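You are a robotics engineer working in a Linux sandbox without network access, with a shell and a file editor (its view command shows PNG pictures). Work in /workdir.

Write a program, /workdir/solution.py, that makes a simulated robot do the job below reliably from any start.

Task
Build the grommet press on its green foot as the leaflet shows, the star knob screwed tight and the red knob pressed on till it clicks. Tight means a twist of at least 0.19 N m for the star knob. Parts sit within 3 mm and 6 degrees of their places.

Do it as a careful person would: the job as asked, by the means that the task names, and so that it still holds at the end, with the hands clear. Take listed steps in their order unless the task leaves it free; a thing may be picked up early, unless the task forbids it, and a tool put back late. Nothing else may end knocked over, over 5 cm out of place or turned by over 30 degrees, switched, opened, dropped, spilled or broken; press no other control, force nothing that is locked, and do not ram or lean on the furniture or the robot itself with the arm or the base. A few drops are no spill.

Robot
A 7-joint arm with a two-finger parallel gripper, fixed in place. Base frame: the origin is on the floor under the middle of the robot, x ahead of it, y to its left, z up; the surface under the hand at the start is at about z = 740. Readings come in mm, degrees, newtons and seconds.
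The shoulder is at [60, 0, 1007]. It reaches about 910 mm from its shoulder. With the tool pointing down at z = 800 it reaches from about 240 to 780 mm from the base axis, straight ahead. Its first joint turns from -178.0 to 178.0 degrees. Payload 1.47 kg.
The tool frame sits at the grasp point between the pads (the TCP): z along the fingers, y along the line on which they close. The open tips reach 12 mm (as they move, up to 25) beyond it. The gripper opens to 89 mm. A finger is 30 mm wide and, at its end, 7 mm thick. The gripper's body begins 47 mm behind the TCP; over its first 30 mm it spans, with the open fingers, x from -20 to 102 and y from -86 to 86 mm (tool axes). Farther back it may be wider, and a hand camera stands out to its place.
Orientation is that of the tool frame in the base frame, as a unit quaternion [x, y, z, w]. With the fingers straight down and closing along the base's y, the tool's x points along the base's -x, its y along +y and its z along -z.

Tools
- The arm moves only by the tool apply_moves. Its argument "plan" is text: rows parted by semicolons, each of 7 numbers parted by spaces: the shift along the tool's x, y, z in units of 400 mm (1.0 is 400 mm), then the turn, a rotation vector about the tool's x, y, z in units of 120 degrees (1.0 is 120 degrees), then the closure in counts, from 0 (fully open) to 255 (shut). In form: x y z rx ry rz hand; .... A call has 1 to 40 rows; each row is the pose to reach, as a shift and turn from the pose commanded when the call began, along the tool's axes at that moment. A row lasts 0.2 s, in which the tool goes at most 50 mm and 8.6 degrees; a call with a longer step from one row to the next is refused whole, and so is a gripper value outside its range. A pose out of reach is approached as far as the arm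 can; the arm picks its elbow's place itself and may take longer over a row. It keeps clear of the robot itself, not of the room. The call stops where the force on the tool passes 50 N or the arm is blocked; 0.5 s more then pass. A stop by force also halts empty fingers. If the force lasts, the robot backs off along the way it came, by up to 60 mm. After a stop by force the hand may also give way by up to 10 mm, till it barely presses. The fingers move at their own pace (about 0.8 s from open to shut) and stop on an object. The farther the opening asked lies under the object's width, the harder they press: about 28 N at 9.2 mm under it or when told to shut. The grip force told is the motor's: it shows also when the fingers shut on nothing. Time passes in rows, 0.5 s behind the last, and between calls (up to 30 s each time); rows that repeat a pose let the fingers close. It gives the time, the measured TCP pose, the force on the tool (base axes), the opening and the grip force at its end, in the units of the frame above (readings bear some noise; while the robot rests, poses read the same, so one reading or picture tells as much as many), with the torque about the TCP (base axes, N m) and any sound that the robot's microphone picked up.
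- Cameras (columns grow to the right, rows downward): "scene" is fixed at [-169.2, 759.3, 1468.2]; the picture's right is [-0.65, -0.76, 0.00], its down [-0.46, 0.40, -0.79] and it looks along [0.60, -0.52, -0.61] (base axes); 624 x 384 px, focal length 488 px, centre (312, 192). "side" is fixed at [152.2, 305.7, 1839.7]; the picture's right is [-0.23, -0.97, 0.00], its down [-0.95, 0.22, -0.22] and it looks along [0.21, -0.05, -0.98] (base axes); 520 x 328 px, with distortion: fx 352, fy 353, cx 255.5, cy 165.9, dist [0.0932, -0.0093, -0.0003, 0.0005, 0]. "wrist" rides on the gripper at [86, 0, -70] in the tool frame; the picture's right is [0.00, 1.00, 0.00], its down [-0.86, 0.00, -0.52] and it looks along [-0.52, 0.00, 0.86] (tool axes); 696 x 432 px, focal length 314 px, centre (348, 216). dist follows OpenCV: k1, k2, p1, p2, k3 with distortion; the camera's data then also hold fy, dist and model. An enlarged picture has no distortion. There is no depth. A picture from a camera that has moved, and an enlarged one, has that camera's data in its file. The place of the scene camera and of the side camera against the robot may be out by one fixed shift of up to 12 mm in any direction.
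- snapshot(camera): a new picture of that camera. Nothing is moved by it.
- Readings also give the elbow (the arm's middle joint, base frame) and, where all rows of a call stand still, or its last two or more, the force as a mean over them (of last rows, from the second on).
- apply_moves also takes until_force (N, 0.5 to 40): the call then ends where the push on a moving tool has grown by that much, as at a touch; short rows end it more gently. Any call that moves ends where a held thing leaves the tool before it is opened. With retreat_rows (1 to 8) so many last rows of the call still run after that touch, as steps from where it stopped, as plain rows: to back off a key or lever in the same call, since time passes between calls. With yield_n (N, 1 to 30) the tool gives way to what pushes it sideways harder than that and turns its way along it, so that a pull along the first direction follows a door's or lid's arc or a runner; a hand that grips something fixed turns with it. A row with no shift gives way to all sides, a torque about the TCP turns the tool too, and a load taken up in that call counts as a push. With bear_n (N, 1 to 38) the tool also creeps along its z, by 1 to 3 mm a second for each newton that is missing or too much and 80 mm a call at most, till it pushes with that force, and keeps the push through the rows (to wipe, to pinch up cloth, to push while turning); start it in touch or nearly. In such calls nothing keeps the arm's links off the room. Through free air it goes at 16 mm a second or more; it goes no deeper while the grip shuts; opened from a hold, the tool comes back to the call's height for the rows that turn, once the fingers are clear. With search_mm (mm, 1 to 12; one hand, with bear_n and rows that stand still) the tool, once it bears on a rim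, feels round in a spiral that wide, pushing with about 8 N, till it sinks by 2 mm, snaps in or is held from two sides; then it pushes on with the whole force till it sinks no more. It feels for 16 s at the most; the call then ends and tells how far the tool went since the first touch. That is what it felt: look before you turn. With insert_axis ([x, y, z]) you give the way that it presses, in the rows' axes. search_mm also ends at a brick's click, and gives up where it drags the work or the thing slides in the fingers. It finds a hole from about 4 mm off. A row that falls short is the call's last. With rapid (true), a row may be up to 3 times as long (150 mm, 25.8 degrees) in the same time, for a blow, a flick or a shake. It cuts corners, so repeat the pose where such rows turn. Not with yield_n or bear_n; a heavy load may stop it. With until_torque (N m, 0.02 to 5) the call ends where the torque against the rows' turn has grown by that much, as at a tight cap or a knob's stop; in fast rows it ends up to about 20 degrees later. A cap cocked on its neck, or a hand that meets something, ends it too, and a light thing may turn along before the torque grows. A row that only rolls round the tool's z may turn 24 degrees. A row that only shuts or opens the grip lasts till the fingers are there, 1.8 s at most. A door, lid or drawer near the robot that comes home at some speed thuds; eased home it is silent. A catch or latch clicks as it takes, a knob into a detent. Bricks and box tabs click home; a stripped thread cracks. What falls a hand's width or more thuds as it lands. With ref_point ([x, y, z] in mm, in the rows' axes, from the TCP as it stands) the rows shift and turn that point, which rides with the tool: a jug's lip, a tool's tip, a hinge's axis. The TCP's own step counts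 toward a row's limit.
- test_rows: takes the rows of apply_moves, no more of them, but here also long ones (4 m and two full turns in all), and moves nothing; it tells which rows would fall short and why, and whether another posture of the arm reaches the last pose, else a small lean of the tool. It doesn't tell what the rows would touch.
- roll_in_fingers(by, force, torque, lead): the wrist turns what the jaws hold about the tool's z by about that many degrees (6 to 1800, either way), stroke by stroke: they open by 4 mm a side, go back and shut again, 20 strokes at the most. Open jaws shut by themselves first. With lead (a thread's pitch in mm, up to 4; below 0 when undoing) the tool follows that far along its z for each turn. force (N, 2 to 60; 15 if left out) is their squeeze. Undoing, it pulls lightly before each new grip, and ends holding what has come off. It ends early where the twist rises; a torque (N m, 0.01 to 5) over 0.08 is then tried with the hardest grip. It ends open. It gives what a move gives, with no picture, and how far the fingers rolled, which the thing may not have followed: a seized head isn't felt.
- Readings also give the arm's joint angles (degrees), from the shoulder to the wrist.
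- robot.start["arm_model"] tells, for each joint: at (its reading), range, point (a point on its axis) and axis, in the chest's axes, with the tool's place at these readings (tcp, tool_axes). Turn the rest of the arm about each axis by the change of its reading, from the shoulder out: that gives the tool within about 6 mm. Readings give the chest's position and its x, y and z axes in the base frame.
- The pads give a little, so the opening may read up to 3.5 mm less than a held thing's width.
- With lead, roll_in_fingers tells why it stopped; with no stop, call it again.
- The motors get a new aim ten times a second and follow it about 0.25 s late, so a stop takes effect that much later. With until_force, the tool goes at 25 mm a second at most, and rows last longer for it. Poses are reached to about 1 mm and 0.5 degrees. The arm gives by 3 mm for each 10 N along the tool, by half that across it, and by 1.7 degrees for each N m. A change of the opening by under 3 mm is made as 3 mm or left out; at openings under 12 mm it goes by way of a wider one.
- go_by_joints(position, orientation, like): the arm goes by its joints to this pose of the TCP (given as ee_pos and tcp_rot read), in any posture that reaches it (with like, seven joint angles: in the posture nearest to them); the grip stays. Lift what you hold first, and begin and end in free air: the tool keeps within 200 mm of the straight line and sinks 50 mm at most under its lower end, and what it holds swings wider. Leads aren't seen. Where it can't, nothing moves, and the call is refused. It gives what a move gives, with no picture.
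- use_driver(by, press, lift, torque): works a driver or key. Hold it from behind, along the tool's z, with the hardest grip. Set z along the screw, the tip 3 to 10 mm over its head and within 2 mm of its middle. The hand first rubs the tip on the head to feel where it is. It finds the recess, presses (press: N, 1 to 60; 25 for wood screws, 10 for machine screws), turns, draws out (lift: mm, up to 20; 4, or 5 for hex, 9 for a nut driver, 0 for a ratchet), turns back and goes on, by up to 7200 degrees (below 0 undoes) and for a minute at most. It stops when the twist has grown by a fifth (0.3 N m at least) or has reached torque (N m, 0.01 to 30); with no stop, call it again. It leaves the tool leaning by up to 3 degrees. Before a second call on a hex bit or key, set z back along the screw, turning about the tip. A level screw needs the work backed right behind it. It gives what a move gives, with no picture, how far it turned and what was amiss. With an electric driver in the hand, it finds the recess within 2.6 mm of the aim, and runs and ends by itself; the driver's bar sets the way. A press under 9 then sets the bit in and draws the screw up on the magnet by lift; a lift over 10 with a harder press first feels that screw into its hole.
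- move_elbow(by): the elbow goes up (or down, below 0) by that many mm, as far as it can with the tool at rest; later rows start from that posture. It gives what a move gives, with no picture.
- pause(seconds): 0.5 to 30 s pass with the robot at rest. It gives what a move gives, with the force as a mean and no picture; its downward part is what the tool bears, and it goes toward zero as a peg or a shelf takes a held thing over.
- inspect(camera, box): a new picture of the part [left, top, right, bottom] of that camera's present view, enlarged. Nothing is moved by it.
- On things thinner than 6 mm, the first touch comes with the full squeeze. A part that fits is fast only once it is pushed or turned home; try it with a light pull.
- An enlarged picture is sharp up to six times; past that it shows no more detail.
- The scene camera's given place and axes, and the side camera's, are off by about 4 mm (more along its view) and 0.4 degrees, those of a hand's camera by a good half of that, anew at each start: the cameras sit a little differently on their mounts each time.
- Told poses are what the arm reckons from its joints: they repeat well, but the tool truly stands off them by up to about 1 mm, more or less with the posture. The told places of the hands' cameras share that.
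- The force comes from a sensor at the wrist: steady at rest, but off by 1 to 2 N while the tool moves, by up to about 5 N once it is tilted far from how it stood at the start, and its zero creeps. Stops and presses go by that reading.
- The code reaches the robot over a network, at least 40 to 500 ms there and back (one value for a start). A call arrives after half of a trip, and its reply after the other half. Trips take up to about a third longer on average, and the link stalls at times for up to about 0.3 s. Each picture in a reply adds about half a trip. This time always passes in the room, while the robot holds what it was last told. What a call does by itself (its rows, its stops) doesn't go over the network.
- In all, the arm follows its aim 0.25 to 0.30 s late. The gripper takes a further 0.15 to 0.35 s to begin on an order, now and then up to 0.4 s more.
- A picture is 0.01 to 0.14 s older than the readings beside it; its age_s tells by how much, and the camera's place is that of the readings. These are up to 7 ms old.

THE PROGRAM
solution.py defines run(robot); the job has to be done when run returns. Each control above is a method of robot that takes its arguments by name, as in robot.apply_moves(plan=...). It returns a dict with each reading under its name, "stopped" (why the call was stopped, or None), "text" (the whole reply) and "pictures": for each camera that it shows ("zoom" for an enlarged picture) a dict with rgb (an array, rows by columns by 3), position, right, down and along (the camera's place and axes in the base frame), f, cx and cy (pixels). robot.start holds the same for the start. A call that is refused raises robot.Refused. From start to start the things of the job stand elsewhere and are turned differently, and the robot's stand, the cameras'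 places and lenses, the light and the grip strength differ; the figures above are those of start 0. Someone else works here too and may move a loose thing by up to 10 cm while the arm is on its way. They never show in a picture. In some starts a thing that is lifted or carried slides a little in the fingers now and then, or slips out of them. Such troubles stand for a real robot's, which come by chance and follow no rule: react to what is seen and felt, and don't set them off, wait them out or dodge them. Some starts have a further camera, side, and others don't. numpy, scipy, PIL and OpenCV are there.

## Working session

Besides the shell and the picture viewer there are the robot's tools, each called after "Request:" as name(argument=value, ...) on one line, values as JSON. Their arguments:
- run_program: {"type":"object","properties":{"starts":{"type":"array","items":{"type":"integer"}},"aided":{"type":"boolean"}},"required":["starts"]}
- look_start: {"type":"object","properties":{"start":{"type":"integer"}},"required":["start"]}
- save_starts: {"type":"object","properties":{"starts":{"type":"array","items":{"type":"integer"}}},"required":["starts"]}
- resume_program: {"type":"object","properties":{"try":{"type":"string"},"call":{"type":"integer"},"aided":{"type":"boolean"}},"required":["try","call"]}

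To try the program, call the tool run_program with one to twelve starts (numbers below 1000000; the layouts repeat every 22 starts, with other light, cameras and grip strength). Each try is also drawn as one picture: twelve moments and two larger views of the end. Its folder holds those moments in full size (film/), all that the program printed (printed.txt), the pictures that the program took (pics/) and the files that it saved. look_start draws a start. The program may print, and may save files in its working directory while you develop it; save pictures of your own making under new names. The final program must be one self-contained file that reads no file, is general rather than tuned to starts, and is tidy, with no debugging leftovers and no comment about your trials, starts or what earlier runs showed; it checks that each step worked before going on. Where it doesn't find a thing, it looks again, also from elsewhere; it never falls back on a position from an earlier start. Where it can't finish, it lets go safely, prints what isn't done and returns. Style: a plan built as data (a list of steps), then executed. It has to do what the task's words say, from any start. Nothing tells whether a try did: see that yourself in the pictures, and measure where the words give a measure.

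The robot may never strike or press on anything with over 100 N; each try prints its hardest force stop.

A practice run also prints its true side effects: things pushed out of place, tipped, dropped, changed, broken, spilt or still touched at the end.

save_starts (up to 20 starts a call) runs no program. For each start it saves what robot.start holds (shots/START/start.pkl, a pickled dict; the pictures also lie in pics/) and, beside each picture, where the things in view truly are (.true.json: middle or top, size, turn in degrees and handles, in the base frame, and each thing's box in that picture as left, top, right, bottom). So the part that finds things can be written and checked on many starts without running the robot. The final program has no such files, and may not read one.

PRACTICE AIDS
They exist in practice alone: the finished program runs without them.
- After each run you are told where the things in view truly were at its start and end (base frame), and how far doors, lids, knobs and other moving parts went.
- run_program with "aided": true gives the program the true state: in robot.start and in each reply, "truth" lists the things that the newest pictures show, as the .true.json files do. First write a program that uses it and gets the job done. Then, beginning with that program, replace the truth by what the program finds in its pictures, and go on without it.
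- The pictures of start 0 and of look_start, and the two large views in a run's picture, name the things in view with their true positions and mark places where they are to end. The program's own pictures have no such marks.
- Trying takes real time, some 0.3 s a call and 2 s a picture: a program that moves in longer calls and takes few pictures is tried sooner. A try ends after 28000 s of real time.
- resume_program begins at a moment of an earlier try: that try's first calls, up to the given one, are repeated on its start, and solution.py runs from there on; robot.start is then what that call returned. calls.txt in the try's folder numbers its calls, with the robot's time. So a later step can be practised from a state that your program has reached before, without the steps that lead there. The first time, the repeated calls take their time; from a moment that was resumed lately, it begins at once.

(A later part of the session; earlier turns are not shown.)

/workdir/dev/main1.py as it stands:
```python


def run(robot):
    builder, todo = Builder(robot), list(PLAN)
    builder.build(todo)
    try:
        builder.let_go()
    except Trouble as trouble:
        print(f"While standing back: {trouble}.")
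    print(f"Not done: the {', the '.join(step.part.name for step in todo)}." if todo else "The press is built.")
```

```bash
cd /workdir/dev; ls -la . src; cat build.sh; wc -l src/*.py main1.py note.py
```

```text
.:
total 116
drwxr-xr-x 3 agent agent 4096 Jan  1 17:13 .
drwxr-xr-x 8 agent agent 4096 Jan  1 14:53 ..
-rw-r--r-- 1 agent agent 2028 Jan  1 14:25 base.py
-rwxr-xr-x 1 agent agent  201 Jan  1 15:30 build.sh
-rw-r--r-- 1 agent agent  689 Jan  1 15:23 collect.py
-rw-r--r-- 1 agent agent 1975 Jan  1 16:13 exp1.py
-rw-r--r-- 1 agent agent 2452 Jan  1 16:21 exp2.py
-rw-r--r-- 1 agent agent 1673 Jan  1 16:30 exp3.py
-rw-r--r-- 1 agent agent  317 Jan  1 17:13 main1.py
-rw-r--r-- 1 agent agent 1343 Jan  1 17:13 note.py
-rw-r--r-- 1 agent agent 1720 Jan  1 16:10 ringfit.py
-rw-r--r-- 1 agent agent  586 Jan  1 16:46 show.py
drwxr-xr-x 2 agent agent 4096 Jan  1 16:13 src
-rw-r--r-- 1 agent agent 1096 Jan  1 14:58 t1.py
-rw-r--r-- 1 agent agent  762 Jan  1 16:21 t10.py
-rw-r--r-- 1 agent agent  707 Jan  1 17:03 t11.py
-rw-r--r-- 1 agent agent 1507 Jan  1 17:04 t12.py
-rw-r--r-- 1 agent agent  226 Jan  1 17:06 t13.py
-rw-r--r-- 1 agent agent 2194 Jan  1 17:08 t14.py
-rw-r--r-- 1 agent agent 1270 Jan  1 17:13 t15.py
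-rw-r--r-- 1 agent agent 2782 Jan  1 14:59 t2.py
-rw-r--r-- 1 agent agent 2418 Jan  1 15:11 t3.py
-rw-r--r-- 1 agent agent 1553 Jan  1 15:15 t4.py
-rw-r--r-- 1 agent agent  806 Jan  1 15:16 t5.py
-rw-r--r-- 1 agent agent 2295 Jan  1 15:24 t6.py
-rw-r--r-- 1 agent agent  870 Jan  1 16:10 t7.py
-rw-r--r-- 1 agent agent  950 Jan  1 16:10 t8.py
-rw-r--r-- 1 agent agent  682 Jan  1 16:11 t9.py
-rw-r--r-- 1 agent agent 1322 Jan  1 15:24 tools.py

src:
total 100
drwxr-xr-x 2 agent agent  4096 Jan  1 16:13 .
drwxr-xr-x 3 agent agent  4096 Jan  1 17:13 ..
-rw-r--r-- 1 agent agent 11005 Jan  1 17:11 10_geometry.py
-rw-r--r-- 1 agent agent  5813 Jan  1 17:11 20_parts.py
-rw-r--r-- 1 agent agent 11381 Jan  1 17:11 30_vision.py
-rw-r--r-- 1 agent agent  7717 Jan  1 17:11 35_survey.py
-rw-r--r-- 1 agent agent  7388 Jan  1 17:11 40_arm.py
-rw-r--r-- 1 agent agent 12964 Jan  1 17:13 50_bench.py
-rw-r--r-- 1 agent agent 10027 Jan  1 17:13 55_planner.py
-rw-r--r-- 1 agent agent 14620 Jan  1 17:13 60_build.py
#!/bin/sh
cd /workdir/dev; cat src/[1-8]*.py note.py ${1:-main1.py} > ../solution.py; cd /tmp && python3 -c "
import sys; sys.path.insert(0,'/workdir'); import solution" && rm -rf /workdir/__pycache__
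  251 src/10_geometry.py
   97 src/20_parts.py
  216 src/30_vision.py
  133 src/35_survey.py
  154 src/40_arm.py
  230 src/50_bench.py
  163 src/55_planner.py
  300 src/60_build.py
   10 main1.py
   23 note.py
 1577 total
```

```bash
cd /workdir/dev; cat src/10_geometry.py src/20_parts.py
```

```text
"""Builds the grommet press: finds the parts with the cameras and fits them in the leaflet's order.

Lengths are in mm, angles in degrees, forces in N. Poses are 4 x 4 matrices in the base frame.
"""
from collections import namedtuple
from copy import copy
from itertools import product

import cv2
import numpy as np
from scipy.spatial.transform import Rotation

TABLE = 740.0
BASE = np.eye(3)
X, Y, Z = BASE
UP = Z


# ---------------------------------------------------------------- poses

def frame(at=(0, 0, 0), turn=(0, 0, 0)):
    """The pose with this origin and this rotation vector."""
    pose = np.eye(4)
    pose[:3, :3] = Rotation.from_rotvec(np.asarray(turn, float), degrees=True).as_matrix()
    pose[:3, 3] = at
    return pose


def standing(x, y, yaw=0.0, height=0.0):
    """The pose of an upright thing whose underside is at this height over the table."""
    return frame((x, y, TABLE + height), (0, 0, yaw))


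def shifted(pose, by):
    return frame(by) @ pose


def raised(pose, by):
    return shifted(pose, (0, 0, by))


def inverse(pose):
    return np.linalg.inv(pose)


def apply(pose, points):
    return np.asarray(points, float) @ pose[:3, :3].T + pose[:3, 3]


def turn_of(pose):
    return Rotation.from_matrix(pose[:3, :3]).as_rotvec(degrees=True)


def yaw_of(pose):
    return np.degrees(np.arctan2(pose[1, 0], pose[0, 0]))


def tilt_of(pose):
    return np.degrees(np.arccos(np.clip(pose[2, 2], -1, 1)))


def wrap(angle, period=360.0):
    return (angle + period / 2) % period - period / 2


def unit(vectors):
    return vectors / (np.linalg.norm(vectors, axis=-1, keepdims=True) + 1e-12)


def grid(*axes):
    return np.stack(np.meshgrid(*axes, indexing="ij"), -1).reshape(-1, len(axes))


def span(reach, step):
    """Even steps from -reach to reach, with zero among them."""
    count = int(np.ceil(reach / step))
    return np.arange(-count, count + 1) * step


# ---------------------------------------------------------------- shapes

class Body:
    """An upright solid: a round, box or star section whose size follows (size, height) pairs.

    A box is longer along x by twice `longer`; `bore` is a hole of the same section;
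    `lean` moves the section along y for each mm of height.
    """

    LOBE = 2.3

    def __init__(self, section, outer, bore=(), at=(0, 0), longer=0.0, lean=0.0, smooth=()):
        self.section, self.at, self.longer, self.lean = section, np.array(at, float), longer, lean
        self.outer = np.array(outer, float)
        self.bore = np.array(bore, float).reshape(-1, 2)
        self.smooth = smooth

    def size_at(self, x, y):
        if self.section == "box":
            return np.maximum(np.abs(x) - self.longer, np.abs(y))
        if self.section == "star":
            return np.hypot(x, y) - self.LOBE * np.cos(6 * np.arctan2(y, x))
        return np.hypot(x, y)

    def depth(self, points, hollow=True):
        """About how far the points lie inside the solid; below zero outside."""
        z = points[..., 2]
        size = self.size_at(points[..., 0] - self.at[0], points[..., 1] - self.at[1] - self.lean * z)
        depth = np.minimum(np.interp(z, self.outer[:, 1], self.outer[:, 0]) - size,
                           np.minimum(z - self.outer[0, 1], self.outer[-1, 1] - z))
        if hollow and len(self.bore):
            bore = np.interp(z, self.bore[:, 1], self.bore[:, 0], left=-99)
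            depth = np.minimum(depth, size - bore)
        return depth

    def outline(self, size, z, count):
        """Points round the section, with their directions."""
        if self.section == "box":
            corners = self.corners(size, z)
            sides = np.roll(corners, -1, 0) - corners
            along = (np.arange(count // 4) + 1) / (count // 4 + 1)
            points = corners[:, None] + along[:, None] * sides[:, None]
            return points.reshape(-1, 3), np.repeat(unit(sides), count // 4, 0)
        angle = (np.arange(count) + 0.5) * 2 * np.pi / count
        radius = size + (self.LOBE * np.cos(6 * angle) if self.section == "star" else 0)
        points = np.stack([radius * np.cos(angle), radius * np.sin(angle), 0 * angle], 1)
        return points + [*self.at, z], unit(np.roll(points, -1, 0) - np.roll(points, 1, 0))

    def corners(self, size, z):
        a, b = size + self.longer, size
        return np.array([[a, b, z], [-a, b, z], [-a, -b, z], [a, -b, z]]) + [*self.at, 0] + [0, self.lean * z, 0]

    def skin(self, step):
        """Points all over the solid's outside, about `step` apart."""
        heights = np.linspace(self.outer[0, 1], self.outer[-1, 1], int(np.ptp(self.outer[:, 1]) / step) + 2)
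        rings = [(np.interp(z, self.outer[:, 1], self.outer[:, 0]), z) for z in heights]
        rings += [(size, heights[-1]) for size in np.arange(self.outer[-1, 0] - step, 0, -step)]
        found = [self.outline(size, z, 4 * int(2 * (size + self.longer) / step + 2))[0] for size, z in rings]
        return np.vstack(found + [self.corners(*ring) for ring in rings if self.section == "box"])

    def flanks(self, size, z, eye):
        """Where the upright lines that a camera at `eye` sees cross this height."""
        if self.section == "box":
            return self.corners(size, z)
        way = eye[:2] - self.at
        half = np.arccos(min(1.0, size / (np.linalg.norm(way) + 1e-6)))
        angle = np.arctan2(way[1], way[0]) + np.array([half, -half])
        return np.stack([size * np.cos(angle), size * np.sin(angle), 0 * angle], 1) + [*self.at, z]

    def edges(self, eye):
        """Points on the solid's edges and on its outline as seen from `eye`, with their directions."""
        found = []
        for index, (size, z) in enumerate(np.vstack([self.outer, self.bore])):
            if index not in self.smooth:
                count = 96 if self.section == "star" else 4 * int(np.clip(round(0.7 * size + 3), 6, 18))
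                found.append(self.outline(size, z, count))
        for low, high in zip(self.outer, self.outer[1:]):
            count = int(min(high[1] - low[1], 64) / 4)
            if count and self.section != "star":
                start, end = self.flanks(*low, eye), self.flanks(*high, eye)
                along = (np.arange(count) + 0.5) / count
                points = start[:, None] + along[:, None] * (end - start)[:, None]
                found.append((points.reshape(-1, 3), np.repeat(unit(end - start), count, 0)))
        return found


class Coil(Body):
    """A wire wound round z, whose height follows (turns, height) pairs; from outside it counts as a cylinder."""

    def __init__(self, radius, wire, course):
        self.radius, self.wire, self.course = radius, wire, np.array(course, float).T
        super().__init__("round", [(radius + wire, 0), (radius + wire, self.course[1, -1] + wire)])

    def depth(self, points, hollow=True):
        if not hollow:
            return super().depth(points, hollow)
        x, y, z = np.moveaxis(points, -1, 0)
        share = np.arctan2(y, x) / (2 * np.pi)
        turn = share + np.round(np.interp(z, *self.course[::-1]) - share)
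        return self.wire - np.hypot(np.hypot(x, y) - self.radius, z - np.interp(turn, *self.course, left=-9, right=-9))

    def edges(self, eye):
        turn = np.linspace(0, self.course[0, -1], 170)
        angle = 2 * np.pi * turn
        line = np.stack([self.radius * np.cos(angle), self.radius * np.sin(angle), np.interp(turn, *self.course)], 1)
        ways = unit(np.gradient(line, axis=0))
        side = self.wire * unit(np.cross(ways, eye - line))
        return [(line + side, ways), (line - side, ways)]


class Shape:
    """A thing made of bodies, with its origin in its underside.

    It looks the same after a turn by `period` about its z; 0 stands for a round thing.
    """

    def __init__(self, name, tint, period, *bodies):
        self.name, self.tint, self.period, self.bodies = name, tint, period, bodies
        self.height = max(body.outer[-1, 1] for body in bodies)
        self.hull = [np.vstack([body.corners(size, z) if body.section == "box" else body.outline(size, z, 24)[0]
                                for size, z in body.outer]) for body in bodies]
        points = np.vstack(self.hull)
        self.middle = (points.min(0) + points.max(0)) / 2
        self.corners = points
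        self.radius = np.linalg.norm(points - self.middle, axis=1).max()
        self.skin = np.vstack([body.skin(max(4.0, self.radius / 35)) for body in bodies])

    def about(self, point):
        """The same shape, to be turned about this point of it when it is fitted to pictures."""
        shape = copy(self)
        shape.middle = np.asarray(point, float)
        return shape

    def twins(self, pose):
        """The poses that look the same as this one; a tilted round thing's first twin has its y level."""
        level = np.degrees(np.arctan2(pose[2, 1], pose[2, 0])) if not self.period and 5 < tilt_of(pose) < 175 else 0
        return [pose @ frame(turn=(0, 0, level + turn)) for turn in range(0, 360, self.period or 15)]

    def twin_like(self, pose, other):
        """The twin of the pose that is turned most like the other pose."""
        between = inverse(pose) @ other
        turn = np.degrees(np.arctan2(between[1, 0] - between[0, 1], between[0, 0] + between[1, 1]))
        return pose @ frame(turn=(0, 0, turn - (wrap(turn, self.period) if self.period else 0)))

    def yaws(self, pose):
        """How far the thing has to be turned on its ground to look the same again."""
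        return 360 if 5 < tilt_of(pose) < 175 else self.period

    def spins(self, pose):
        """The twins that pictures tell from the pose, which only a coil has."""
        coiled = isinstance(self.bodies[0], Coil)
        return [pose @ frame(turn=(0, 0, turn)) for turn in range(0, 360, 24 if coiled else 360)]

    def resting(self, turn):
        """The pose that lays the thing, turned so, on the plane z = 0 with its middle over the origin."""
        pose = frame(turn=turn)
        return shifted(pose, -np.append(apply(pose, self.middle)[:2], apply(pose, self.corners)[:, 2].min()))

    def depth(self, points, hollow=True):
        return np.max([body.depth(points, hollow) for body in self.bodies], axis=0)

    def edges(self, eye):
        """The edge points that the thing doesn't itself hide from `eye`, with their directions."""
        found = [edge for body in self.bodies for edge in body.edges(eye)]
        points, ways = np.vstack([edge[0] for edge in found]), np.vstack([edge[1] for edge in found])
        seen = ~self.hides(points, eye, min(2 * self.radius, 150), 0.05)
        return points[seen], ways[seen]

    def hides(self, points, eye, within, by):
        """Which points' sight lines to `eye` cut the thing deeper than `by`, within this distance of them."""
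        steps = np.concatenate([[0.3, 0.7], np.arange(1.2, 12, 1.0), np.arange(12, within, 2.5)])
        return self.depth(points[:, None] + steps[:, None] * unit(eye - points)[:, None]).max(1) > by


# ---------------------------------------------------------------- the things of the job

# The foot's origin lies under its column; its x points to the die's boss.
THROAT = 80.0
COLUMN = (Body("box", [(10, 16), (10, 111), (8, 113)]), Body("round", [(5, 113), (5, 127), (4, 130)]))
BOSS = Body("round", [(18, 16), (18, 32)], [(5.1, 16), (5.1, 31), (6.2, 32)], at=(THROAT, 0), smooth=(2,))
BOLTS = [Body("round", [(6.5, 14), (6.5, 21)], at=(40 + x, y), smooth=(0,)) for x in (-80, 80) for y in (-30, 30)]
FOOT = Shape("foot", "green", 360,
             Body("box", [(44.5, 0.6), (44.5, 14)], longer=50, at=(40, 0)), *COLUMN, BOSS, *BOLTS)
FITTINGS = Shape("fittings", "steel", 360,
                 *COLUMN, *BOLTS)
HOLDER = Shape("holder", "wood", 180,
               Body("box", [(28, 0), (28, 36)], longer=32))
LEAFLET = Shape("leaflet", "paper", 360,
                Body("box", [(1, 0), (1, 265)], longer=209, lean=0.53))
DIE = Shape("die", "brass", 0,
            Body("round", [(4.75, 0), (4.75, 14)]), Body("round", [(11, 14), (11, 25), (10.1, 26)]),
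            Body("round", [(3, 26), (2, 29)]))
RISER = Shape("riser", "black", 90,
              Body("box", [(16, 0), (16, 64)], [(11.75, 0), (10.25, 1.5), (10.25, 62.5), (11.75, 64)]))
HEAD = Shape("head", "green", 360,
             Body("box", [(18, 0), (18, 34)], [(11.75, 0), (10.25, 1.5), (10.25, 32.5), (11.75, 34)]),
             Body("box", [(11, 0), (11, 34)], longer=13, at=(41, 0)),
             Body("round", [(18, 0), (18, 34)], [(7.25, 0), (7.25, 32.4), (8.8, 34)], at=(THROAT, 0)),
             Body("round", [(16, 34), (16, 39)], [(11.2, 34), (11.2, 37.4), (12.8, 39)], at=(THROAT, 0)))
STAR = Shape("star knob", "black", 60,
             Body("round", [(11, 0), (11, 10)], [(5.5, 0)]), Body("star", [(19, 10), (19, 22.1), (17, 24)]))
SPRING = Shape("spring", "steel", 0,
               Coil(9.3, 1, [(0, 1), (1, 3), (6, 27), (7, 29)]))
RAM = Shape("ram", "steel", 0,
            Body("round", [(7, 0), (7, 82)]), Body("round", [(12, 82), (12, 87.5)]),
            Body("round", [(5, 87.5), (5, 100.5), (3.5, 102)]))
PALM = Shape("red knob", "red", 0,
             Body("round", [(12, 0), (12, 16)], [(6.5, 0), (5.2, 1.3)]),
             Body("round", [(22, 16), (22, 26), (16, 29.8), (8, 32.2), (1, 33)], smooth=(2, 3, 4)))

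# Where the die and the ram stand in their holder.
POCKETS = {DIE: frame((30, 0, 22)), RAM: frame((-30, 0, 5))}

# The ways in which a part can come to rest, as turns from upright; the later, the farther from it.
RESTS = {DIE: [(0, tilt, 0) for tilt in (0, 65, 90, 159, 180)],
         RISER: [(0, 0, 0), (0, 90, 0)],
         HEAD: [(0, 0, 0), (0, -90, 0), (90, 0, 0), (-90, 0, 0), (0, 183.5, 0)],
         STAR: [(tilt, 0, 0) for tilt in (0, 50, 90, 180)],
         SPRING: [(0, 0, 0), (0, 90, 0)],
         RAM: [(0, 0, 0), (0, 86.5, 0)],
         PALM: [(0, tilt, 0) for tilt in (0, 58, 90, 180)]}

# Where the pads may meet a part, the line they close along, and how wide it is there; the first is for fitting.
Grip = namedtuple("Grip", "at axis width")
GRIPS = {DIE: [Grip((0, 0, 21), Y, 22), Grip((0, 0, 17.5), Y, 22)],
         RISER: [Grip((0, 0, 56), Y, 32), Grip((0, 0, 40), Y, 32), Grip((0, 0, 32), Z, 64)],
         HEAD: [Grip((41, 0, 17), Y, 22), Grip((THROAT, 0, 17), Y, 36), Grip((0, 0, 17), Y, 36),
                Grip((41, 0, 17), Z, 34), Grip((THROAT, 0, 19.5), Z, 39)],
         STAR: [Grip((0, 0, 17), Y, 36.5), Grip((0, 0, 17), X, 42.6), Grip((0, 0, 14), X, 42.6), Grip((0, 0, 12), Z, 24)],
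         SPRING: [Grip((0, 0, 20), Y, 20.6), Grip((0, 0, 15), Y, 20.6), Grip((0, 0, 15), Z, 30)],
         RAM: [Grip((0, 0, 85), Y, 24), Grip((0, 0, 50), Y, 14), Grip((0, 0, 40), Y, 14)],
         PALM: [Grip((0, 0, 21), Y, 44), Grip((0, 0, 19), Y, 44), Grip((0, 0, 7), Y, 24), Grip((0, 0, 16.5), Z, 33)]}


class Hand:
    """The gripper at an opening, as boxes in the tool frame."""

    WIDEST, PAD = 88.8, 15.5

    def __init__(self, opening):
        gap, tip = opening / 2, self.tip(opening)
        finger = [(-self.PAD, self.PAD, gap, gap + 7, tip - 47, tip),
                  (-9, 9, gap, gap + 15, tip - 47, tip - 9),
                  (-15, 15, gap, gap + 18, tip - 62, tip - 38),
                  (-12, 12, gap, gap + 28, tip - 66, tip - 46),
                  (-12, 12, gap, min(gap + 40, 86), tip - 72, tip - 53),
                  (-8, 8, 45, min(gap + 52, 87), -95, tip - 61)]
        trunk = [(-25, 25, -53, 53, -75, -45), (-38, 38, -53, 53, -150, -75), (-50, -25, -22, 22, -120, -68),
                 (68, 104, -14, 14, -90, -47), (30, 90, -7, 7, -125, -78), (-50, 50, -50, 50, -300, -150)]
        other = [(x0, x1, -y1, -y0, z0, z1) for x0, x1, y0, y1, z0, z1 in finger]
        boxes = np.array(finger + other + trunk, float).reshape(-1, 3, 2)
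        self.centres, self.halves = boxes.mean(2), np.ptp(boxes, axis=2) / 2
        self.hull = [grid(*box) for box in boxes[[0, 1, 2, 6, 7, 8]]]
        self.middle = np.zeros(3)
        self.corners = np.vstack([grid(*box) for box in boxes])

    @staticmethod
    def tip(opening):
        """How far the fingertips reach beyond the TCP."""
        return float(np.interp(opening, (0, 19, 37, 54, 72, 89), (24.5, 25.5, 24.6, 22.4, 18.3, 12.4)))

    def clearance(self, pose, points, enough=30.0):
        """The distance from the gripper at this pose to the nearest of the points, up to `enough`."""
        local = apply(inverse(pose), points).astype(np.float32)
        local = local[((local > self.corners.min(0) - enough) & (local < self.corners.max(0) + enough)).all(1)]
        if not len(local):
            return enough
        gaps = np.maximum(np.abs(local[:, None] - self.centres.astype(np.float32)) - self.halves.astype(np.float32), 0)
        return min(enough, float(np.sqrt((gaps * gaps).sum(2).min())))
```

```bash
cd /workdir/dev; cat src/30_vision.py src/35_survey.py src/40_arm.py
```

```text
# ---------------------------------------------------------------- pictures and edge fitting

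class View:
    """A picture with its camera.

    `free` marks the pixels that are of use, and `others` lists things that may hide the one that is looked at.
    """

    def __init__(self, picture, mount=None):
        self.rgb = np.ascontiguousarray(picture["rgb"])
        self.f = picture["f"]
        self.centre = np.array([picture["cx"], picture["cy"]]) - 0.5
        axes = np.column_stack([picture["right"], picture["down"], picture["along"]])
        self.told = frame(picture["position"], Rotation.from_matrix(axes).as_rotvec(degrees=True))
        self.pose = self.told if mount is None else self.told @ mount
        self.free = np.ones(self.rgb.shape[:2], np.uint8)
        self.tone = np.sqrt(self.rgb.astype(np.float32) + 8)
        self.slopes, self.others = {}, []

    @property
    def eye(self):
        return self.pose[:3, 3]

    def local(self, points):
        return (points - self.eye) @ self.pose[:3, :3]

    def project(self, points):
        local = self.local(points)
        return self.centre + self.f * local[..., :2] / np.maximum(local[..., 2:], 1.0)

    def scale(self, point):
        """Pixels to the mm at this point."""
        return self.f / max(self.local(point)[2], 1.0)

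    def silhouette(self, shape, pose):
        mask = np.zeros_like(self.free)
        for points in shape.hull:
            pixels = np.clip(self.project(apply(pose, points)), -20000, 20000)
            cv2.fillConvexPoly(mask, cv2.convexHull(np.round(pixels).astype(np.int32)), 1)
        return mask

    def cover(self, shape, pose, margin=1.5):
        """Leaves out the pixels of a thing that stands in the way."""
        width = 2 * int(min(25, margin * self.scale(apply(pose, shape.middle)))) + 3
        self.free[cv2.dilate(self.silhouette(shape, pose), np.ones((width, width), np.uint8)) > 0] = 0

    def shows(self, pixels):
        return sample(self.free, pixels, cv2.INTER_NEAREST) > 0

    def slope(self, blur):
        """The products of the colour's slopes at this blur, and the level of their grain."""
        blur = 0.8 * 1.5 ** max(0, round(np.log(blur / 0.8) / np.log(1.5)))
        if blur not in self.slopes:
            tone = cv2.GaussianBlur(self.tone, (0, 0), blur)
            dx, dy = (cv2.Sobel(tone, cv2.CV_32F, *order, scale=blur / 8) for order in ((1, 0), (0, 1)))
            products = np.dstack([(dx * dx).sum(2), (dx * dy).sum(2), (dy * dy).sum(2)])
            self.slopes[blur] = products, np.sqrt(np.median(products[::4, ::4, 0]))
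        return self.slopes[blur]

    def edge_strength(self, pixels, normals, blur):
        """How steeply the colour changes along the normals rather than across them, in units of a faint edge."""
        products, grain = self.slope(blur)
        xx, xy, yy = np.moveaxis(sample(products, pixels), -1, 0)
        across = normals[..., 0] ** 2 * xx + 2 * normals[..., 0] * normals[..., 1] * xy + normals[..., 1] ** 2 * yy
        along = xx + yy - across
        return np.maximum(np.sqrt(np.maximum(across, 0)) - np.sqrt(np.maximum(along, 0)), 0) / (0.05 + 2 * grain)

    def edges(self, shape, pose):
        """The shape's edge points in view: in its own frame, as pixels, and their normals in the picture."""
        points, ways = shape.edges(apply(inverse(pose), self.eye))
        for other, other_pose in self.others:
            seen = ~other.hides(apply(inverse(other_pose) @ pose, points), apply(inverse(other_pose), self.eye), 120, 0.5)
            points, ways = points[seen], ways[seen]
        pixels = self.project(apply(pose, points))
        along = unit(self.project(apply(pose, points + 0.1 * ways)) - pixels)
        seen = self.shows(pixels)
        return points[seen], pixels[seen], (along[:, ::-1] * [1, -1])[seen]


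def sample(image, pixels, method=cv2.INTER_LINEAR):
    """The image's values at the pixels; zero outside it."""
    flat = pixels.reshape(-1, 2).astype(np.float32)
    padded = np.vstack([flat, np.zeros((1024 - len(flat) % 1024, 2), np.float32)]).reshape(-1, 1024, 2)
    values = cv2.remap(image, padded, None, method)
    return values.reshape(-1, *image.shape[2:])[:len(flat)].reshape(pixels.shape[:-1] + image.shape[2:])


def nudged(shape, pose, shift=(0, 0, 0), turn=(0, 0, 0)):
    """The pose after a shift and a turn about the shape's middle, both in base axes."""
    middle = apply(pose, shape.middle)
    return frame(middle + shift, turn) @ frame(-middle) @ pose


def edge_scores(shape, pose, views, shifts, width):
    """How well the shape's edges, taken as `width` mm wide, match the views after each shift: 0 to 1."""
    total, count = np.zeros(len(shifts)), 0
    for view in views:
        points, _, normals = view.edges(shape, pose)
        stride = 1 + len(points) * len(shifts) // 100000
        if len(points):
            pixels = view.project(apply(pose, points[::stride]) + shifts[:, None])
            strength = view.edge_strength(pixels, normals[::stride], width * view.scale(apply(pose, shape.middle)))
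            total += len(points) * (strength / (strength + 1)).mean(1)
            count += len(points)
    return total / max(count, 30)


def edge_score(shape, pose, views, width=0.15):
    return edge_scores(shape, pose, views, np.zeros((1, 3)), width)[0]


def search(shape, pose, views, reach, step, axes=BASE):
    """The best pose on a grid; `reach` gives how far to look in each shift and turn along the axes."""
    shifts = grid(*(span(far, step) for far in reach[:3])) @ axes.T
    turns = grid(*(span(far, np.degrees(1.5 * step / shape.radius)) for far in reach[3:])) @ axes.T
    poses = [nudged(shape, pose, turn=turn) for turn in turns]
    scores = np.array([edge_scores(shape, pose, views, shifts, 0.55 * step) for pose in poses])
    turn, shift = np.unravel_index(scores.argmax(), scores.shape)
    return shifted(poses[turn], shifts[shift])


def edge_offsets(view, pixels, normals, reach):
    """How far along its normal each point's edge lies, in pixels, and how sure that is."""
    step = max(0.5, reach / 6)
    offsets = np.arange(-12, 13) * step
    strength = view.edge_strength(pixels[:, None] + offsets[:, None] * normals[:, None], normals[:, None], step)
    before, here, after = strength[:, :-2], strength[:, 1:-1], strength[:, 2:]
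    merit = (here > before) * (here >= after) * here ** 2 / (here ** 2 + 1) * np.exp(-(offsets[1:-1] / reach) ** 2)
    best = np.arange(len(pixels)), merit.argmax(1)
    fine = 0.5 * (after[best] - before[best]) / np.maximum(2 * here[best] - before[best] - after[best], 1e-6)
    return offsets[1:-1][best[1]] + step * np.clip(fine, -0.5, 0.5), merit[best]


def edge_equations(shape, pose, view, reach, axes):
    """Linear equations that tie changes of the pose and of the camera's mount to the edges found, in mm."""
    points, pixels, normals = view.edges(shape, pose)
    scale = view.scale(apply(pose, shape.middle))
    offsets, weights = edge_offsets(view, pixels, normals, max(reach * scale, 1.2))
    local = view.local(apply(pose, points))
    pull = np.column_stack([normals, -(normals * local[:, :2]).sum(1) / local[:, 2]]) * view.f / local[:, 2:] / scale
    push, lever = pull @ view.pose[:3, :3].T @ axes, (points - shape.middle) @ pose[:3, :3].T @ axes
    rows = np.hstack([push, np.radians(np.cross(lever, push)), -pull, -np.radians(np.cross(local, pull))])
    return rows, offsets / scale, weights


def refine(shape, pose, views, spread, reaches=(1.2, 0.8, 0.5, 0.35, 0.25), axes=BASE, mount_spread=None):
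    """Fits the shape's edges to the views; `spread` tells how far each shift and turn may be out.

    With `mount_spread` the mount of the views' camera is fitted too, and the views are set by it.
    """
    spread = np.concatenate([spread, np.zeros(6) if mount_spread is None else mount_spread])
    change, start, cameras = np.zeros(12), pose, [view.pose for view in views]
    for reach in reaches:
        found = [edge_equations(shape, pose, view, reach, axes) for view in views]
        rows, offsets, weights = (np.concatenate(column) for column in zip(*found))
        scaled, step = rows * spread, np.zeros(12)
        for _ in range(4):
            trust = weights / (1 + ((offsets - scaled @ step) / (0.6 * reach)) ** 2) / (2.5 * reach) ** 2
            step = np.linalg.solve(scaled.T @ (trust[:, None] * scaled) + np.eye(12), scaled.T @ (trust * offsets) - change)
        change += step
        pose = nudged(shape, start, *(change * spread)[:6].reshape(2, 3) @ axes.T)
        if mount_spread is not None:
            for view, camera in zip(views, cameras):
                view.pose = camera @ frame(*(change * spread)[6:].reshape(2, 3))
    return pose


def fitted(shape, pose, views, reach, step, axes=BASE, spread=None):
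    """The pose searched for within `reach`, then refined; `spread` is as in refine."""
    if spread is None:
        spread = np.minimum(reach, step * np.array([1, 1, 1, 2, 2, 2]))
    pose = search(shape, pose, views, reach, step, axes)
    return refine(shape, pose, views, spread, step * np.array([1.5, 1, 0.6, 0.45, 0.35]), axes)


def best_of(shape, poses, views, width=0.25):
    """The pose whose edges match the views best, with its score."""
    return max(((edge_score(shape, pose, views, width), pose) for pose in poses), key=lambda find: find[0])


def slid(shape, pose, views, reach):
    """The pose of a resting thing, slid and turned on its ground until its edges fit."""
    turn = min(1.5 * reach, shape.yaws(pose) / 2)
    spins = shape.spins(pose) if reach > 3 else [pose]
    if len(spins) > 1:
        pose = best_of(shape, [search(shape, pose, views, (reach, reach, 0, 0, 0, turn), 1.0) for pose in spins], views, 0.4)[1]
        reach, turn = 1.5, 10
    sag = 0.0 if tilt_of(pose) < 2 else 1.0
    return fitted(shape, pose, views, (reach, reach, 0, 0, 0, turn), 0.7, spread=(0.7, 0.7, 0.3, sag, sag, min(turn, 3)))


def settled(part, views, at, grounds):
    """The best pose, with its score, for a part that has come to rest in some way near a point."""
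    step, found = max(1.5, part.radius / 22), []
    for turn, ground in product(RESTS[part], grounds):
        rest = standing(*at[:2], 0, ground) @ part.resting(turn)
        pose = search(part, rest, views, (14, 14, 0, 0, 0, part.yaws(rest) / 2), step)
        found.append(best_of(part, [slid(part, pose, views, 3.5)], views))
    found.sort(key=lambda find: -find[0])
    if found[0][0] < 0.5:
        propped = [search(part, raised(pose, 6), views, (8, 8, 10, 22, 22, 15), 1.6 * step) for _, pose in found[:2]]
        propped = [fitted(part, pose, views, (2, 2, 2, 4, 4, 4), 0.6 * step) for pose in propped]
        score, pose = best_of(part, propped, views)
        found.append((score - 0.08, pose))
    return max(found, key=lambda find: find[0])


def perched(part, seat, depth, views):
    """The best pose, with its score, for a part that is on its seat or up to `depth` short of it."""
    start = raised(seat, depth / 2)
    turn = 30 if part is STAR else 2 if part.period else 0
    found = [search(part, pose, views, (0.7, 0.7, depth / 2 + 2, 0, 0, turn), 0.7) for pose in part.spins(start)]
    pose = best_of(part, found, views, 0.3)[1]
    return best_of(part, [refine(part, pose, views, (0.3, 0.3, 0.7, 0.3, 0.3, 2 if turn or len(found) > 1 else 0))], views)


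# ---------------------------------------------------------------- finding things on the table

def ramp(values, zero, one):
    return np.clip((values - zero) / (one - zero), 0, 1)


def table_colour(view, around):
    """The log colour of the table top near a point."""
    pixels = view.project(grid(around[0] + span(200, 10), around[1] + span(200, 10), [TABLE]))
    pixels = pixels[view.shows(pixels)]
    colours = sample(view.rgb, pixels) if len(pixels) > 100 else view.rgb[view.free > 0]
    return np.median(np.log(colours.astype(np.float32) + 6), axis=0)


def tints(view, around):
    """For each material, how much each pixel looks like it (0 to 1), judged against the table's grey."""
    logs = np.log(cv2.GaussianBlur(view.rgb.astype(np.float32), (0, 0), 0.7) + 6) - table_colour(view, around)
    light = logs[..., 1]
    red, blue = logs[..., 0] - light, logs[..., 2] - light
    grey = ramp(np.hypot(red, blue), 0.24, 0.14)
    ground = cv2.medianBlur(view.rgb[..., 1], 2 * int(22 * view.scale(np.append(around[:2], TABLE))) + 3)
    speckle = np.abs(light - cv2.GaussianBlur(light, (0, 0), 2.0)) * ramp(ground, 20, 45)
    return {"green": ramp(blue, -0.08, -0.17) * ramp(red, 0.01, -0.04) * ramp(red, -0.42, -0.3) * ramp(light, 0.3, 0.1),
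            "red": ramp(red, 0.55, 0.8),
            "wood": ramp(red, 0.12, 0.2) * ramp(red, 0.7, 0.55) * ramp(blue, -0.2, -0.3),
            "brass": ramp(blue, -0.65, -0.9) * ramp(red, 1.0, 0.8),
            "black": ramp(light, -0.5, -0.85) * grey,
            "paper": ramp(light, 0.05, 0.25) * grey,
            "steel": ramp(cv2.GaussianBlur(speckle, (0, 0), 1.0), 0.02, 0.09) * grey}


class Chart:
    """What several views show over a square of the table, on a grid."""

    CELL = 3.0

    def __init__(self, views, centre, reach):
        self.views, self.masks = views, [view.free.copy() for view in views]
        self.tints = [tints(view, centre) for view in views]
        self.xs, self.ys = (middle + span(reach, self.CELL) for middle in centre[:2])
        self.cells = grid(self.xs, self.ys, [TABLE]).reshape(len(self.xs), len(self.ys), 3)

    def layer(self, tint, height):
        """How much each cell at this height has the tint, as a mean over the views that show it."""
        total, count = 0.0, 0.0
        for view, maps in zip(self.views, self.tints):
            pixels = view.project(self.cells + height * UP)
            shown = view.shows(pixels)
            total, count = total + shown * sample(maps[tint], pixels), count + shown
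        return (total / np.maximum(count, 1)).astype(np.float32)

    def guesses(self, shape, rest, period, count, allowed=None):
        """The likeliest poses of a shape that rests on the table as `rest` does, turned by any yaw."""
        top = apply(rest, shape.skin)[:, 2].max()
        heights = [12.0] if shape is FOOT else [min(top, 20) * 0.7, top * 0.85]
        layers = [self.layer(shape.tint, height) for height in heights]
        side = span(shape.radius + np.linalg.norm(apply(rest, shape.middle)[:2]) + 15, self.CELL)
        best, best_yaw = np.full(self.cells.shape[:2], -9, np.float32), np.zeros(self.cells.shape[:2])
        for yaw in np.arange(0, period, 10.0) if period else [0.0]:
            score = 0.0
            for height, layer in zip(heights, layers):
                points = apply(inverse(frame(turn=(0, 0, yaw)) @ rest), grid(side, side, [height]))
                inside = (shape.depth(points, hollow=False) > 0).astype(np.uint8).reshape(len(side), -1)
                ring = cv2.dilate(inside, np.ones((9, 9), np.uint8)) - cv2.dilate(inside, np.ones((3, 3), np.uint8))
                kernel = inside / max(inside.sum(), 1) - ring / max(ring.sum(), 1)
                score = score + cv2.filter2D(layer, -1, kernel.astype(np.float32)) / len(heights)
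            best_yaw[score > best] = yaw
            best = np.maximum(best, score)
        if allowed is not None:
            best[~allowed(self.cells)] = -9
        found = []
        while len(found) < count and best.max() > 0.12:
            i, j = np.unravel_index(best.argmax(), best.shape)
            found.append((float(best[i, j]), standing(self.xs[i], self.ys[j], best_yaw[i, j]) @ rest))
            best[np.linalg.norm(self.cells - self.cells[i, j], axis=2) < max(18, 0.4 * shape.radius)] = -9
        return found

    def likeness(self, shape, pose):
        """The share of the shape's picture that has its tint."""
        total = count = 0.0
        for view, maps in zip(self.views, self.tints):
            inside = (view.silhouette(shape, pose) & view.free) > 0
            total, count = total + maps[shape.tint][inside].sum(), count + inside.sum()
        return total / max(count, 20)

    def finds(self, shape, turns, allowed):
        """Where a thing may lie that rests in one of these ways, the likeliest place first."""
        found = []
        for rest in map(shape.resting, turns):
            yaws = shape.yaws(rest)
            long = shape.radius > 45
            for score, guess in self.guesses(shape, rest, min(yaws, 180), 3, allowed):
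                ways = [nudged(shape, guess, turn=(0, 0, turn)) for turn in ((0, 180) if long and yaws == 360 else (0,))]
                turn = min(yaws / 2, 15 if long else 180)
                ways = [search(shape, spin, self.views, (6, 6, 0, 0, 0, turn), 1.5) for way in ways for spin in shape.spins(way)[::5]]
                pose = refine(shape, best_of(shape, ways, self.views, 0.8)[1], self.views, (2, 2, 0, 0, 0, min(turn, 3)), (2.5, 2, 1.5))
                found.append((score + edge_score(shape, pose, self.views, 0.8), pose))
        places = []
        for _, pose in sorted(found, key=lambda find: -find[0]):
            if all(np.linalg.norm(apply(pose, shape.middle) - apply(other, shape.middle)) > 25 for other in places):
                places.append(pose)
        note("finds", shape.name, sorted([find[0] for find in found])[::-1][:4], [apply(pose, shape.middle) for pose in places[:3]])
        return places

    def leave_out(self, things, outline=None):
        """Leaves out the pixels of these things, and those outside the outline of these points."""
        for view, mask in zip(self.views, self.masks):
            view.free = mask.copy()
            for shape, pose in things:
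                view.cover(shape, pose, 2.0)
            if outline is not None:
                pixels = np.round(view.project(outline[view.local(outline)[:, 2] > 50])).astype(np.int32)
                view.free &= cv2.fillConvexPoly(np.zeros_like(mask), cv2.convexHull(pixels), 1)

    def leaflet(self, site):
        """The leaflet's pose behind the foot, by the step from paper to ground along its lower edges."""
        slope = LEAFLET.bodies[0].lean
        rim = [((x, 8 * slope, 8), (x, -8, 0)) for x in np.linspace(-200, 200, 21)]
        rim += [((203 * side, z * slope, z), (218 * side, z * slope, z)) for side in (-1, 1) for z in range(10, 190, 15)]
        shifts, best = grid(np.arange(50, 300, 6.0), span(300, 8), [0.0]), (-1, None)
        for turn in span(24, 2):
            pose = site @ frame(turn=(0, 0, turn - 90))
            points = apply(pose, rim) + (shifts @ site[:3, :3].T)[:, None, None]
            score = 0.0
            for view, maps in zip(self.views, self.tints):
                pixels = view.project(points)
                paper = sample(maps["paper"], pixels)
                score = score + ((paper[..., 0] - paper[..., 1]) * view.shows(pixels).all(2)).sum(1)
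            if score.max() > best[0]:
                best = score.max(), shifted(pose, site[:3, :3] @ shifts[score.argmax()])
        return refine(LEAFLET, best[1], self.views, (4, 4, 0, 0, 0, 1), (5, 3, 2))


# ---------------------------------------------------------------- the arm

class Trouble(Exception):
    """A step didn't work out."""


def tool_pose(at, yaw, lean=(0, 0, 0)):
    """The tool pointing down with its camera on the side `yaw`, then leant by a level rotation vector."""
    return frame(at, lean) @ frame(turn=(0, 0, yaw)) @ frame(turn=(180, 0, 0))


def yaw_and_lean(pose):
    axis = np.cross(-UP, pose[:3, 2])
    lean = unit(axis) * np.degrees(np.arctan2(np.linalg.norm(axis), -pose[2, 2]))
    return yaw_of(frame(turn=-lean) @ pose), lean


def blend(start, end, share):
    change = inverse(start) @ end
    return start @ frame(share * change[:3, 3], share * turn_of(change))


class Arm:
    """Moves the tool by poses in the base frame, and knows what it can reach."""

    ROLL_LIMIT = 172.0

    def __init__(self, robot):
        self.robot, self.reading, self.closure, self.heard = robot, robot.start, 0, ""
        model = robot.start["arm_model"]
        points, along = np.array(model["point"]), np.array(model["axis"][6])
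        self.shoulder = points[1] + robot.start["chest position"]
        self.stretch = np.linalg.norm(points[3] - points[1]) + np.linalg.norm(points[5] - points[3])
        self.hand_length = (model["tcp"] - points[5]) @ along
        self.wrist_offset = np.linalg.norm(np.cross(model["tcp"] - points[5], along))

    @property
    def pose(self):
        return frame(self.reading["ee_pos"], Rotation.from_quat(self.reading["tcp_rot"]).as_rotvec(degrees=True))

    @property
    def opening(self):
        return self.reading["opening"]

    def bearing(self, point):
        return np.degrees(np.arctan2(*(point - self.shoulder)[1::-1]))

    def roll(self, pose):
        """The tool's yaw against the arm's bearing, which the last joint has to give."""
        return wrap(yaw_and_lean(pose)[0] - self.bearing(pose[:3, 3] - self.hand_length * pose[:3, 2]))

    def slack(self, pose):
        """How far the arm is from being stretched, or from being folded, at this pose."""
        way = pose[:3, 3] - self.hand_length * pose[:3, 2] - self.shoulder
        along = way @ pose[:3, 2]
        across = np.sqrt(max(way @ way - along ** 2, 0)) - self.wrist_offset
        return min(self.stretch - np.hypot(along, across), np.hypot(*way[:2]) - 190)

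    def within_reach(self, pose, slack=15.0):
        """The pose, drawn level towards the shoulder as far as it needs to be."""
        while self.slack(pose) < slack and np.hypot(*(pose[:3, 3] - self.shoulder)[:2]) > 400:
            pose = shifted(pose, 4 * unit((self.shoulder - pose[:3, 3]) * [1, 1, 0]))
        return pose

    def sweep(self, start, end):
        """Poses from start to end that turn the way round which the last joint allows."""
        first = self.roll(start)
        if np.allclose(start, self.pose):
            joint = -self.reading["joint angles"][6]
            first = joint + wrap(first - joint)
        leans = yaw_and_lean(start)[1], yaw_and_lean(end)[1]
        turn = self.roll(end) - first
        far = np.linalg.norm(end[:3, 3] - start[:3, 3])
        count = int(max(far / 20, abs(turn) / 7, np.linalg.norm(leans[1] - leans[0]) / 5)) + 1
        poses = []
        for share in np.arange(1, count) / count:
            at, lean = start[:3, 3] + share * (end[:3, 3] - start[:3, 3]), leans[0] + share * (leans[1] - leans[0])
            flange = at - self.hand_length * tool_pose(at, 0, lean)[:3, 2]
            poses.append(self.within_reach(tool_pose(at, first + share * turn + self.bearing(flange), lean), 8))
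        return poses + [end]

    def plan(self, poses):
        """The rows that take the tool through these poses."""
        changes = [inverse(self.pose) @ pose for pose in poses]
        return "; ".join(" ".join(f"{value:.6f}" for value in (*change[:3, 3] / 400, *turn_of(change) / 120))
                         + f" {self.closure}" for change in changes)

    def call(self, control, **arguments):
        """Uses a control of the robot; gives the reason why it stopped, if it did."""
        try:
            self.reading = getattr(self.robot, control)(**arguments)
        except self.robot.Refused as refusal:
            raise Trouble(f"the robot refused a move: {refusal}") from None
        self.heard += f" {self.reading.get('heard', '')}"
        if "left the tool" in (self.reading["stopped"] or ""):
            raise Trouble("the part slipped out of the fingers")
        return self.reading["stopped"]

    def steps(self, poses, step, turn):
        """The way through the poses, cut into rows of at most `step` mm and `turn` degrees."""
        rows, last = [], self.pose
        for pose in poses:
            change = inverse(last) @ pose
            count = int(max(np.linalg.norm(change[:3, 3]) / step, np.linalg.norm(turn_of(change)) / turn)) + 1
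            rows += [blend(last, pose, (index + 1) / count) for index in range(count)]
            last = pose
        return rows

    def move(self, *poses, step=40.0):
        """Goes through the poses in free air."""
        rows = self.steps(poses, step, 8.0)
        while rows:
            turns = [np.linalg.norm(turn_of(inverse(self.pose) @ row)) for row in rows[:38]]
            count = next((index for index, turn in enumerate(turns) if turn > 165), len(turns))
            now, rows = rows[:count], rows[count:]
            stopped = self.call("apply_moves", plan=self.plan(now + now[-1:]))
            if stopped:
                raise Trouble(f"the arm stopped on its way: {stopped}")
            if rows:
                rows = self.steps(rows, step + 5, 8.4)
        miss = inverse(poses[-1]) @ self.pose
        if np.linalg.norm(miss[:3, 3]) > 15 or np.linalg.norm(turn_of(miss)) > 4:
            raise Trouble("the arm didn't reach its pose")

    def untwist(self):
        """Brings the elbow back over the arm if it has wandered aside; the tool has to be high up."""
        if abs(self.reading["joint angles"][2]) > 35:
            bearing = self.bearing(self.pose[:3, 3])
            pose = tool_pose(apply(standing(*self.shoulder[:2], bearing), (420, 0, 340)), bearing)
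            self.move(*self.sweep(self.pose, pose))
            self.call("go_by_joints", position=pose[:3, 3].tolist(), like=[bearing, 0, 0, 100, 0, 90, 0],
                      orientation=Rotation.from_matrix(pose[:3, :3]).as_quat().tolist())

    def lower(self, pose, *heights):
        """Comes down over a pose in stages, each of which corrects what the last fell short by."""
        for height in heights:
            self.move(raised(pose, height), step=15.0)

    def feel(self, pose, force, step=5.0):
        """Goes slowly towards the pose; tells whether it met something first."""
        return bool(self.call("apply_moves", plan=self.plan(self.steps([pose], step, 2.0)[:40]), until_force=force))

    def grope(self):
        """Bears down on a rim and feels round for the hole."""
        self.call("apply_moves", plan=self.plan([self.pose] * 3), bear_n=10, search_mm=4,
                  insert_axis=(-UP @ self.pose[:3, :3]).tolist())

    def grip(self, opening):
        """Drives the fingers to an opening; 0 shuts them on what lies between them."""
        self.closure = int(round(255 * (1 - np.clip(opening / Hand.WIDEST, 0, 1))))
        self.call("apply_moves", plan=self.plan([self.pose] * 3))
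        return self.opening
```

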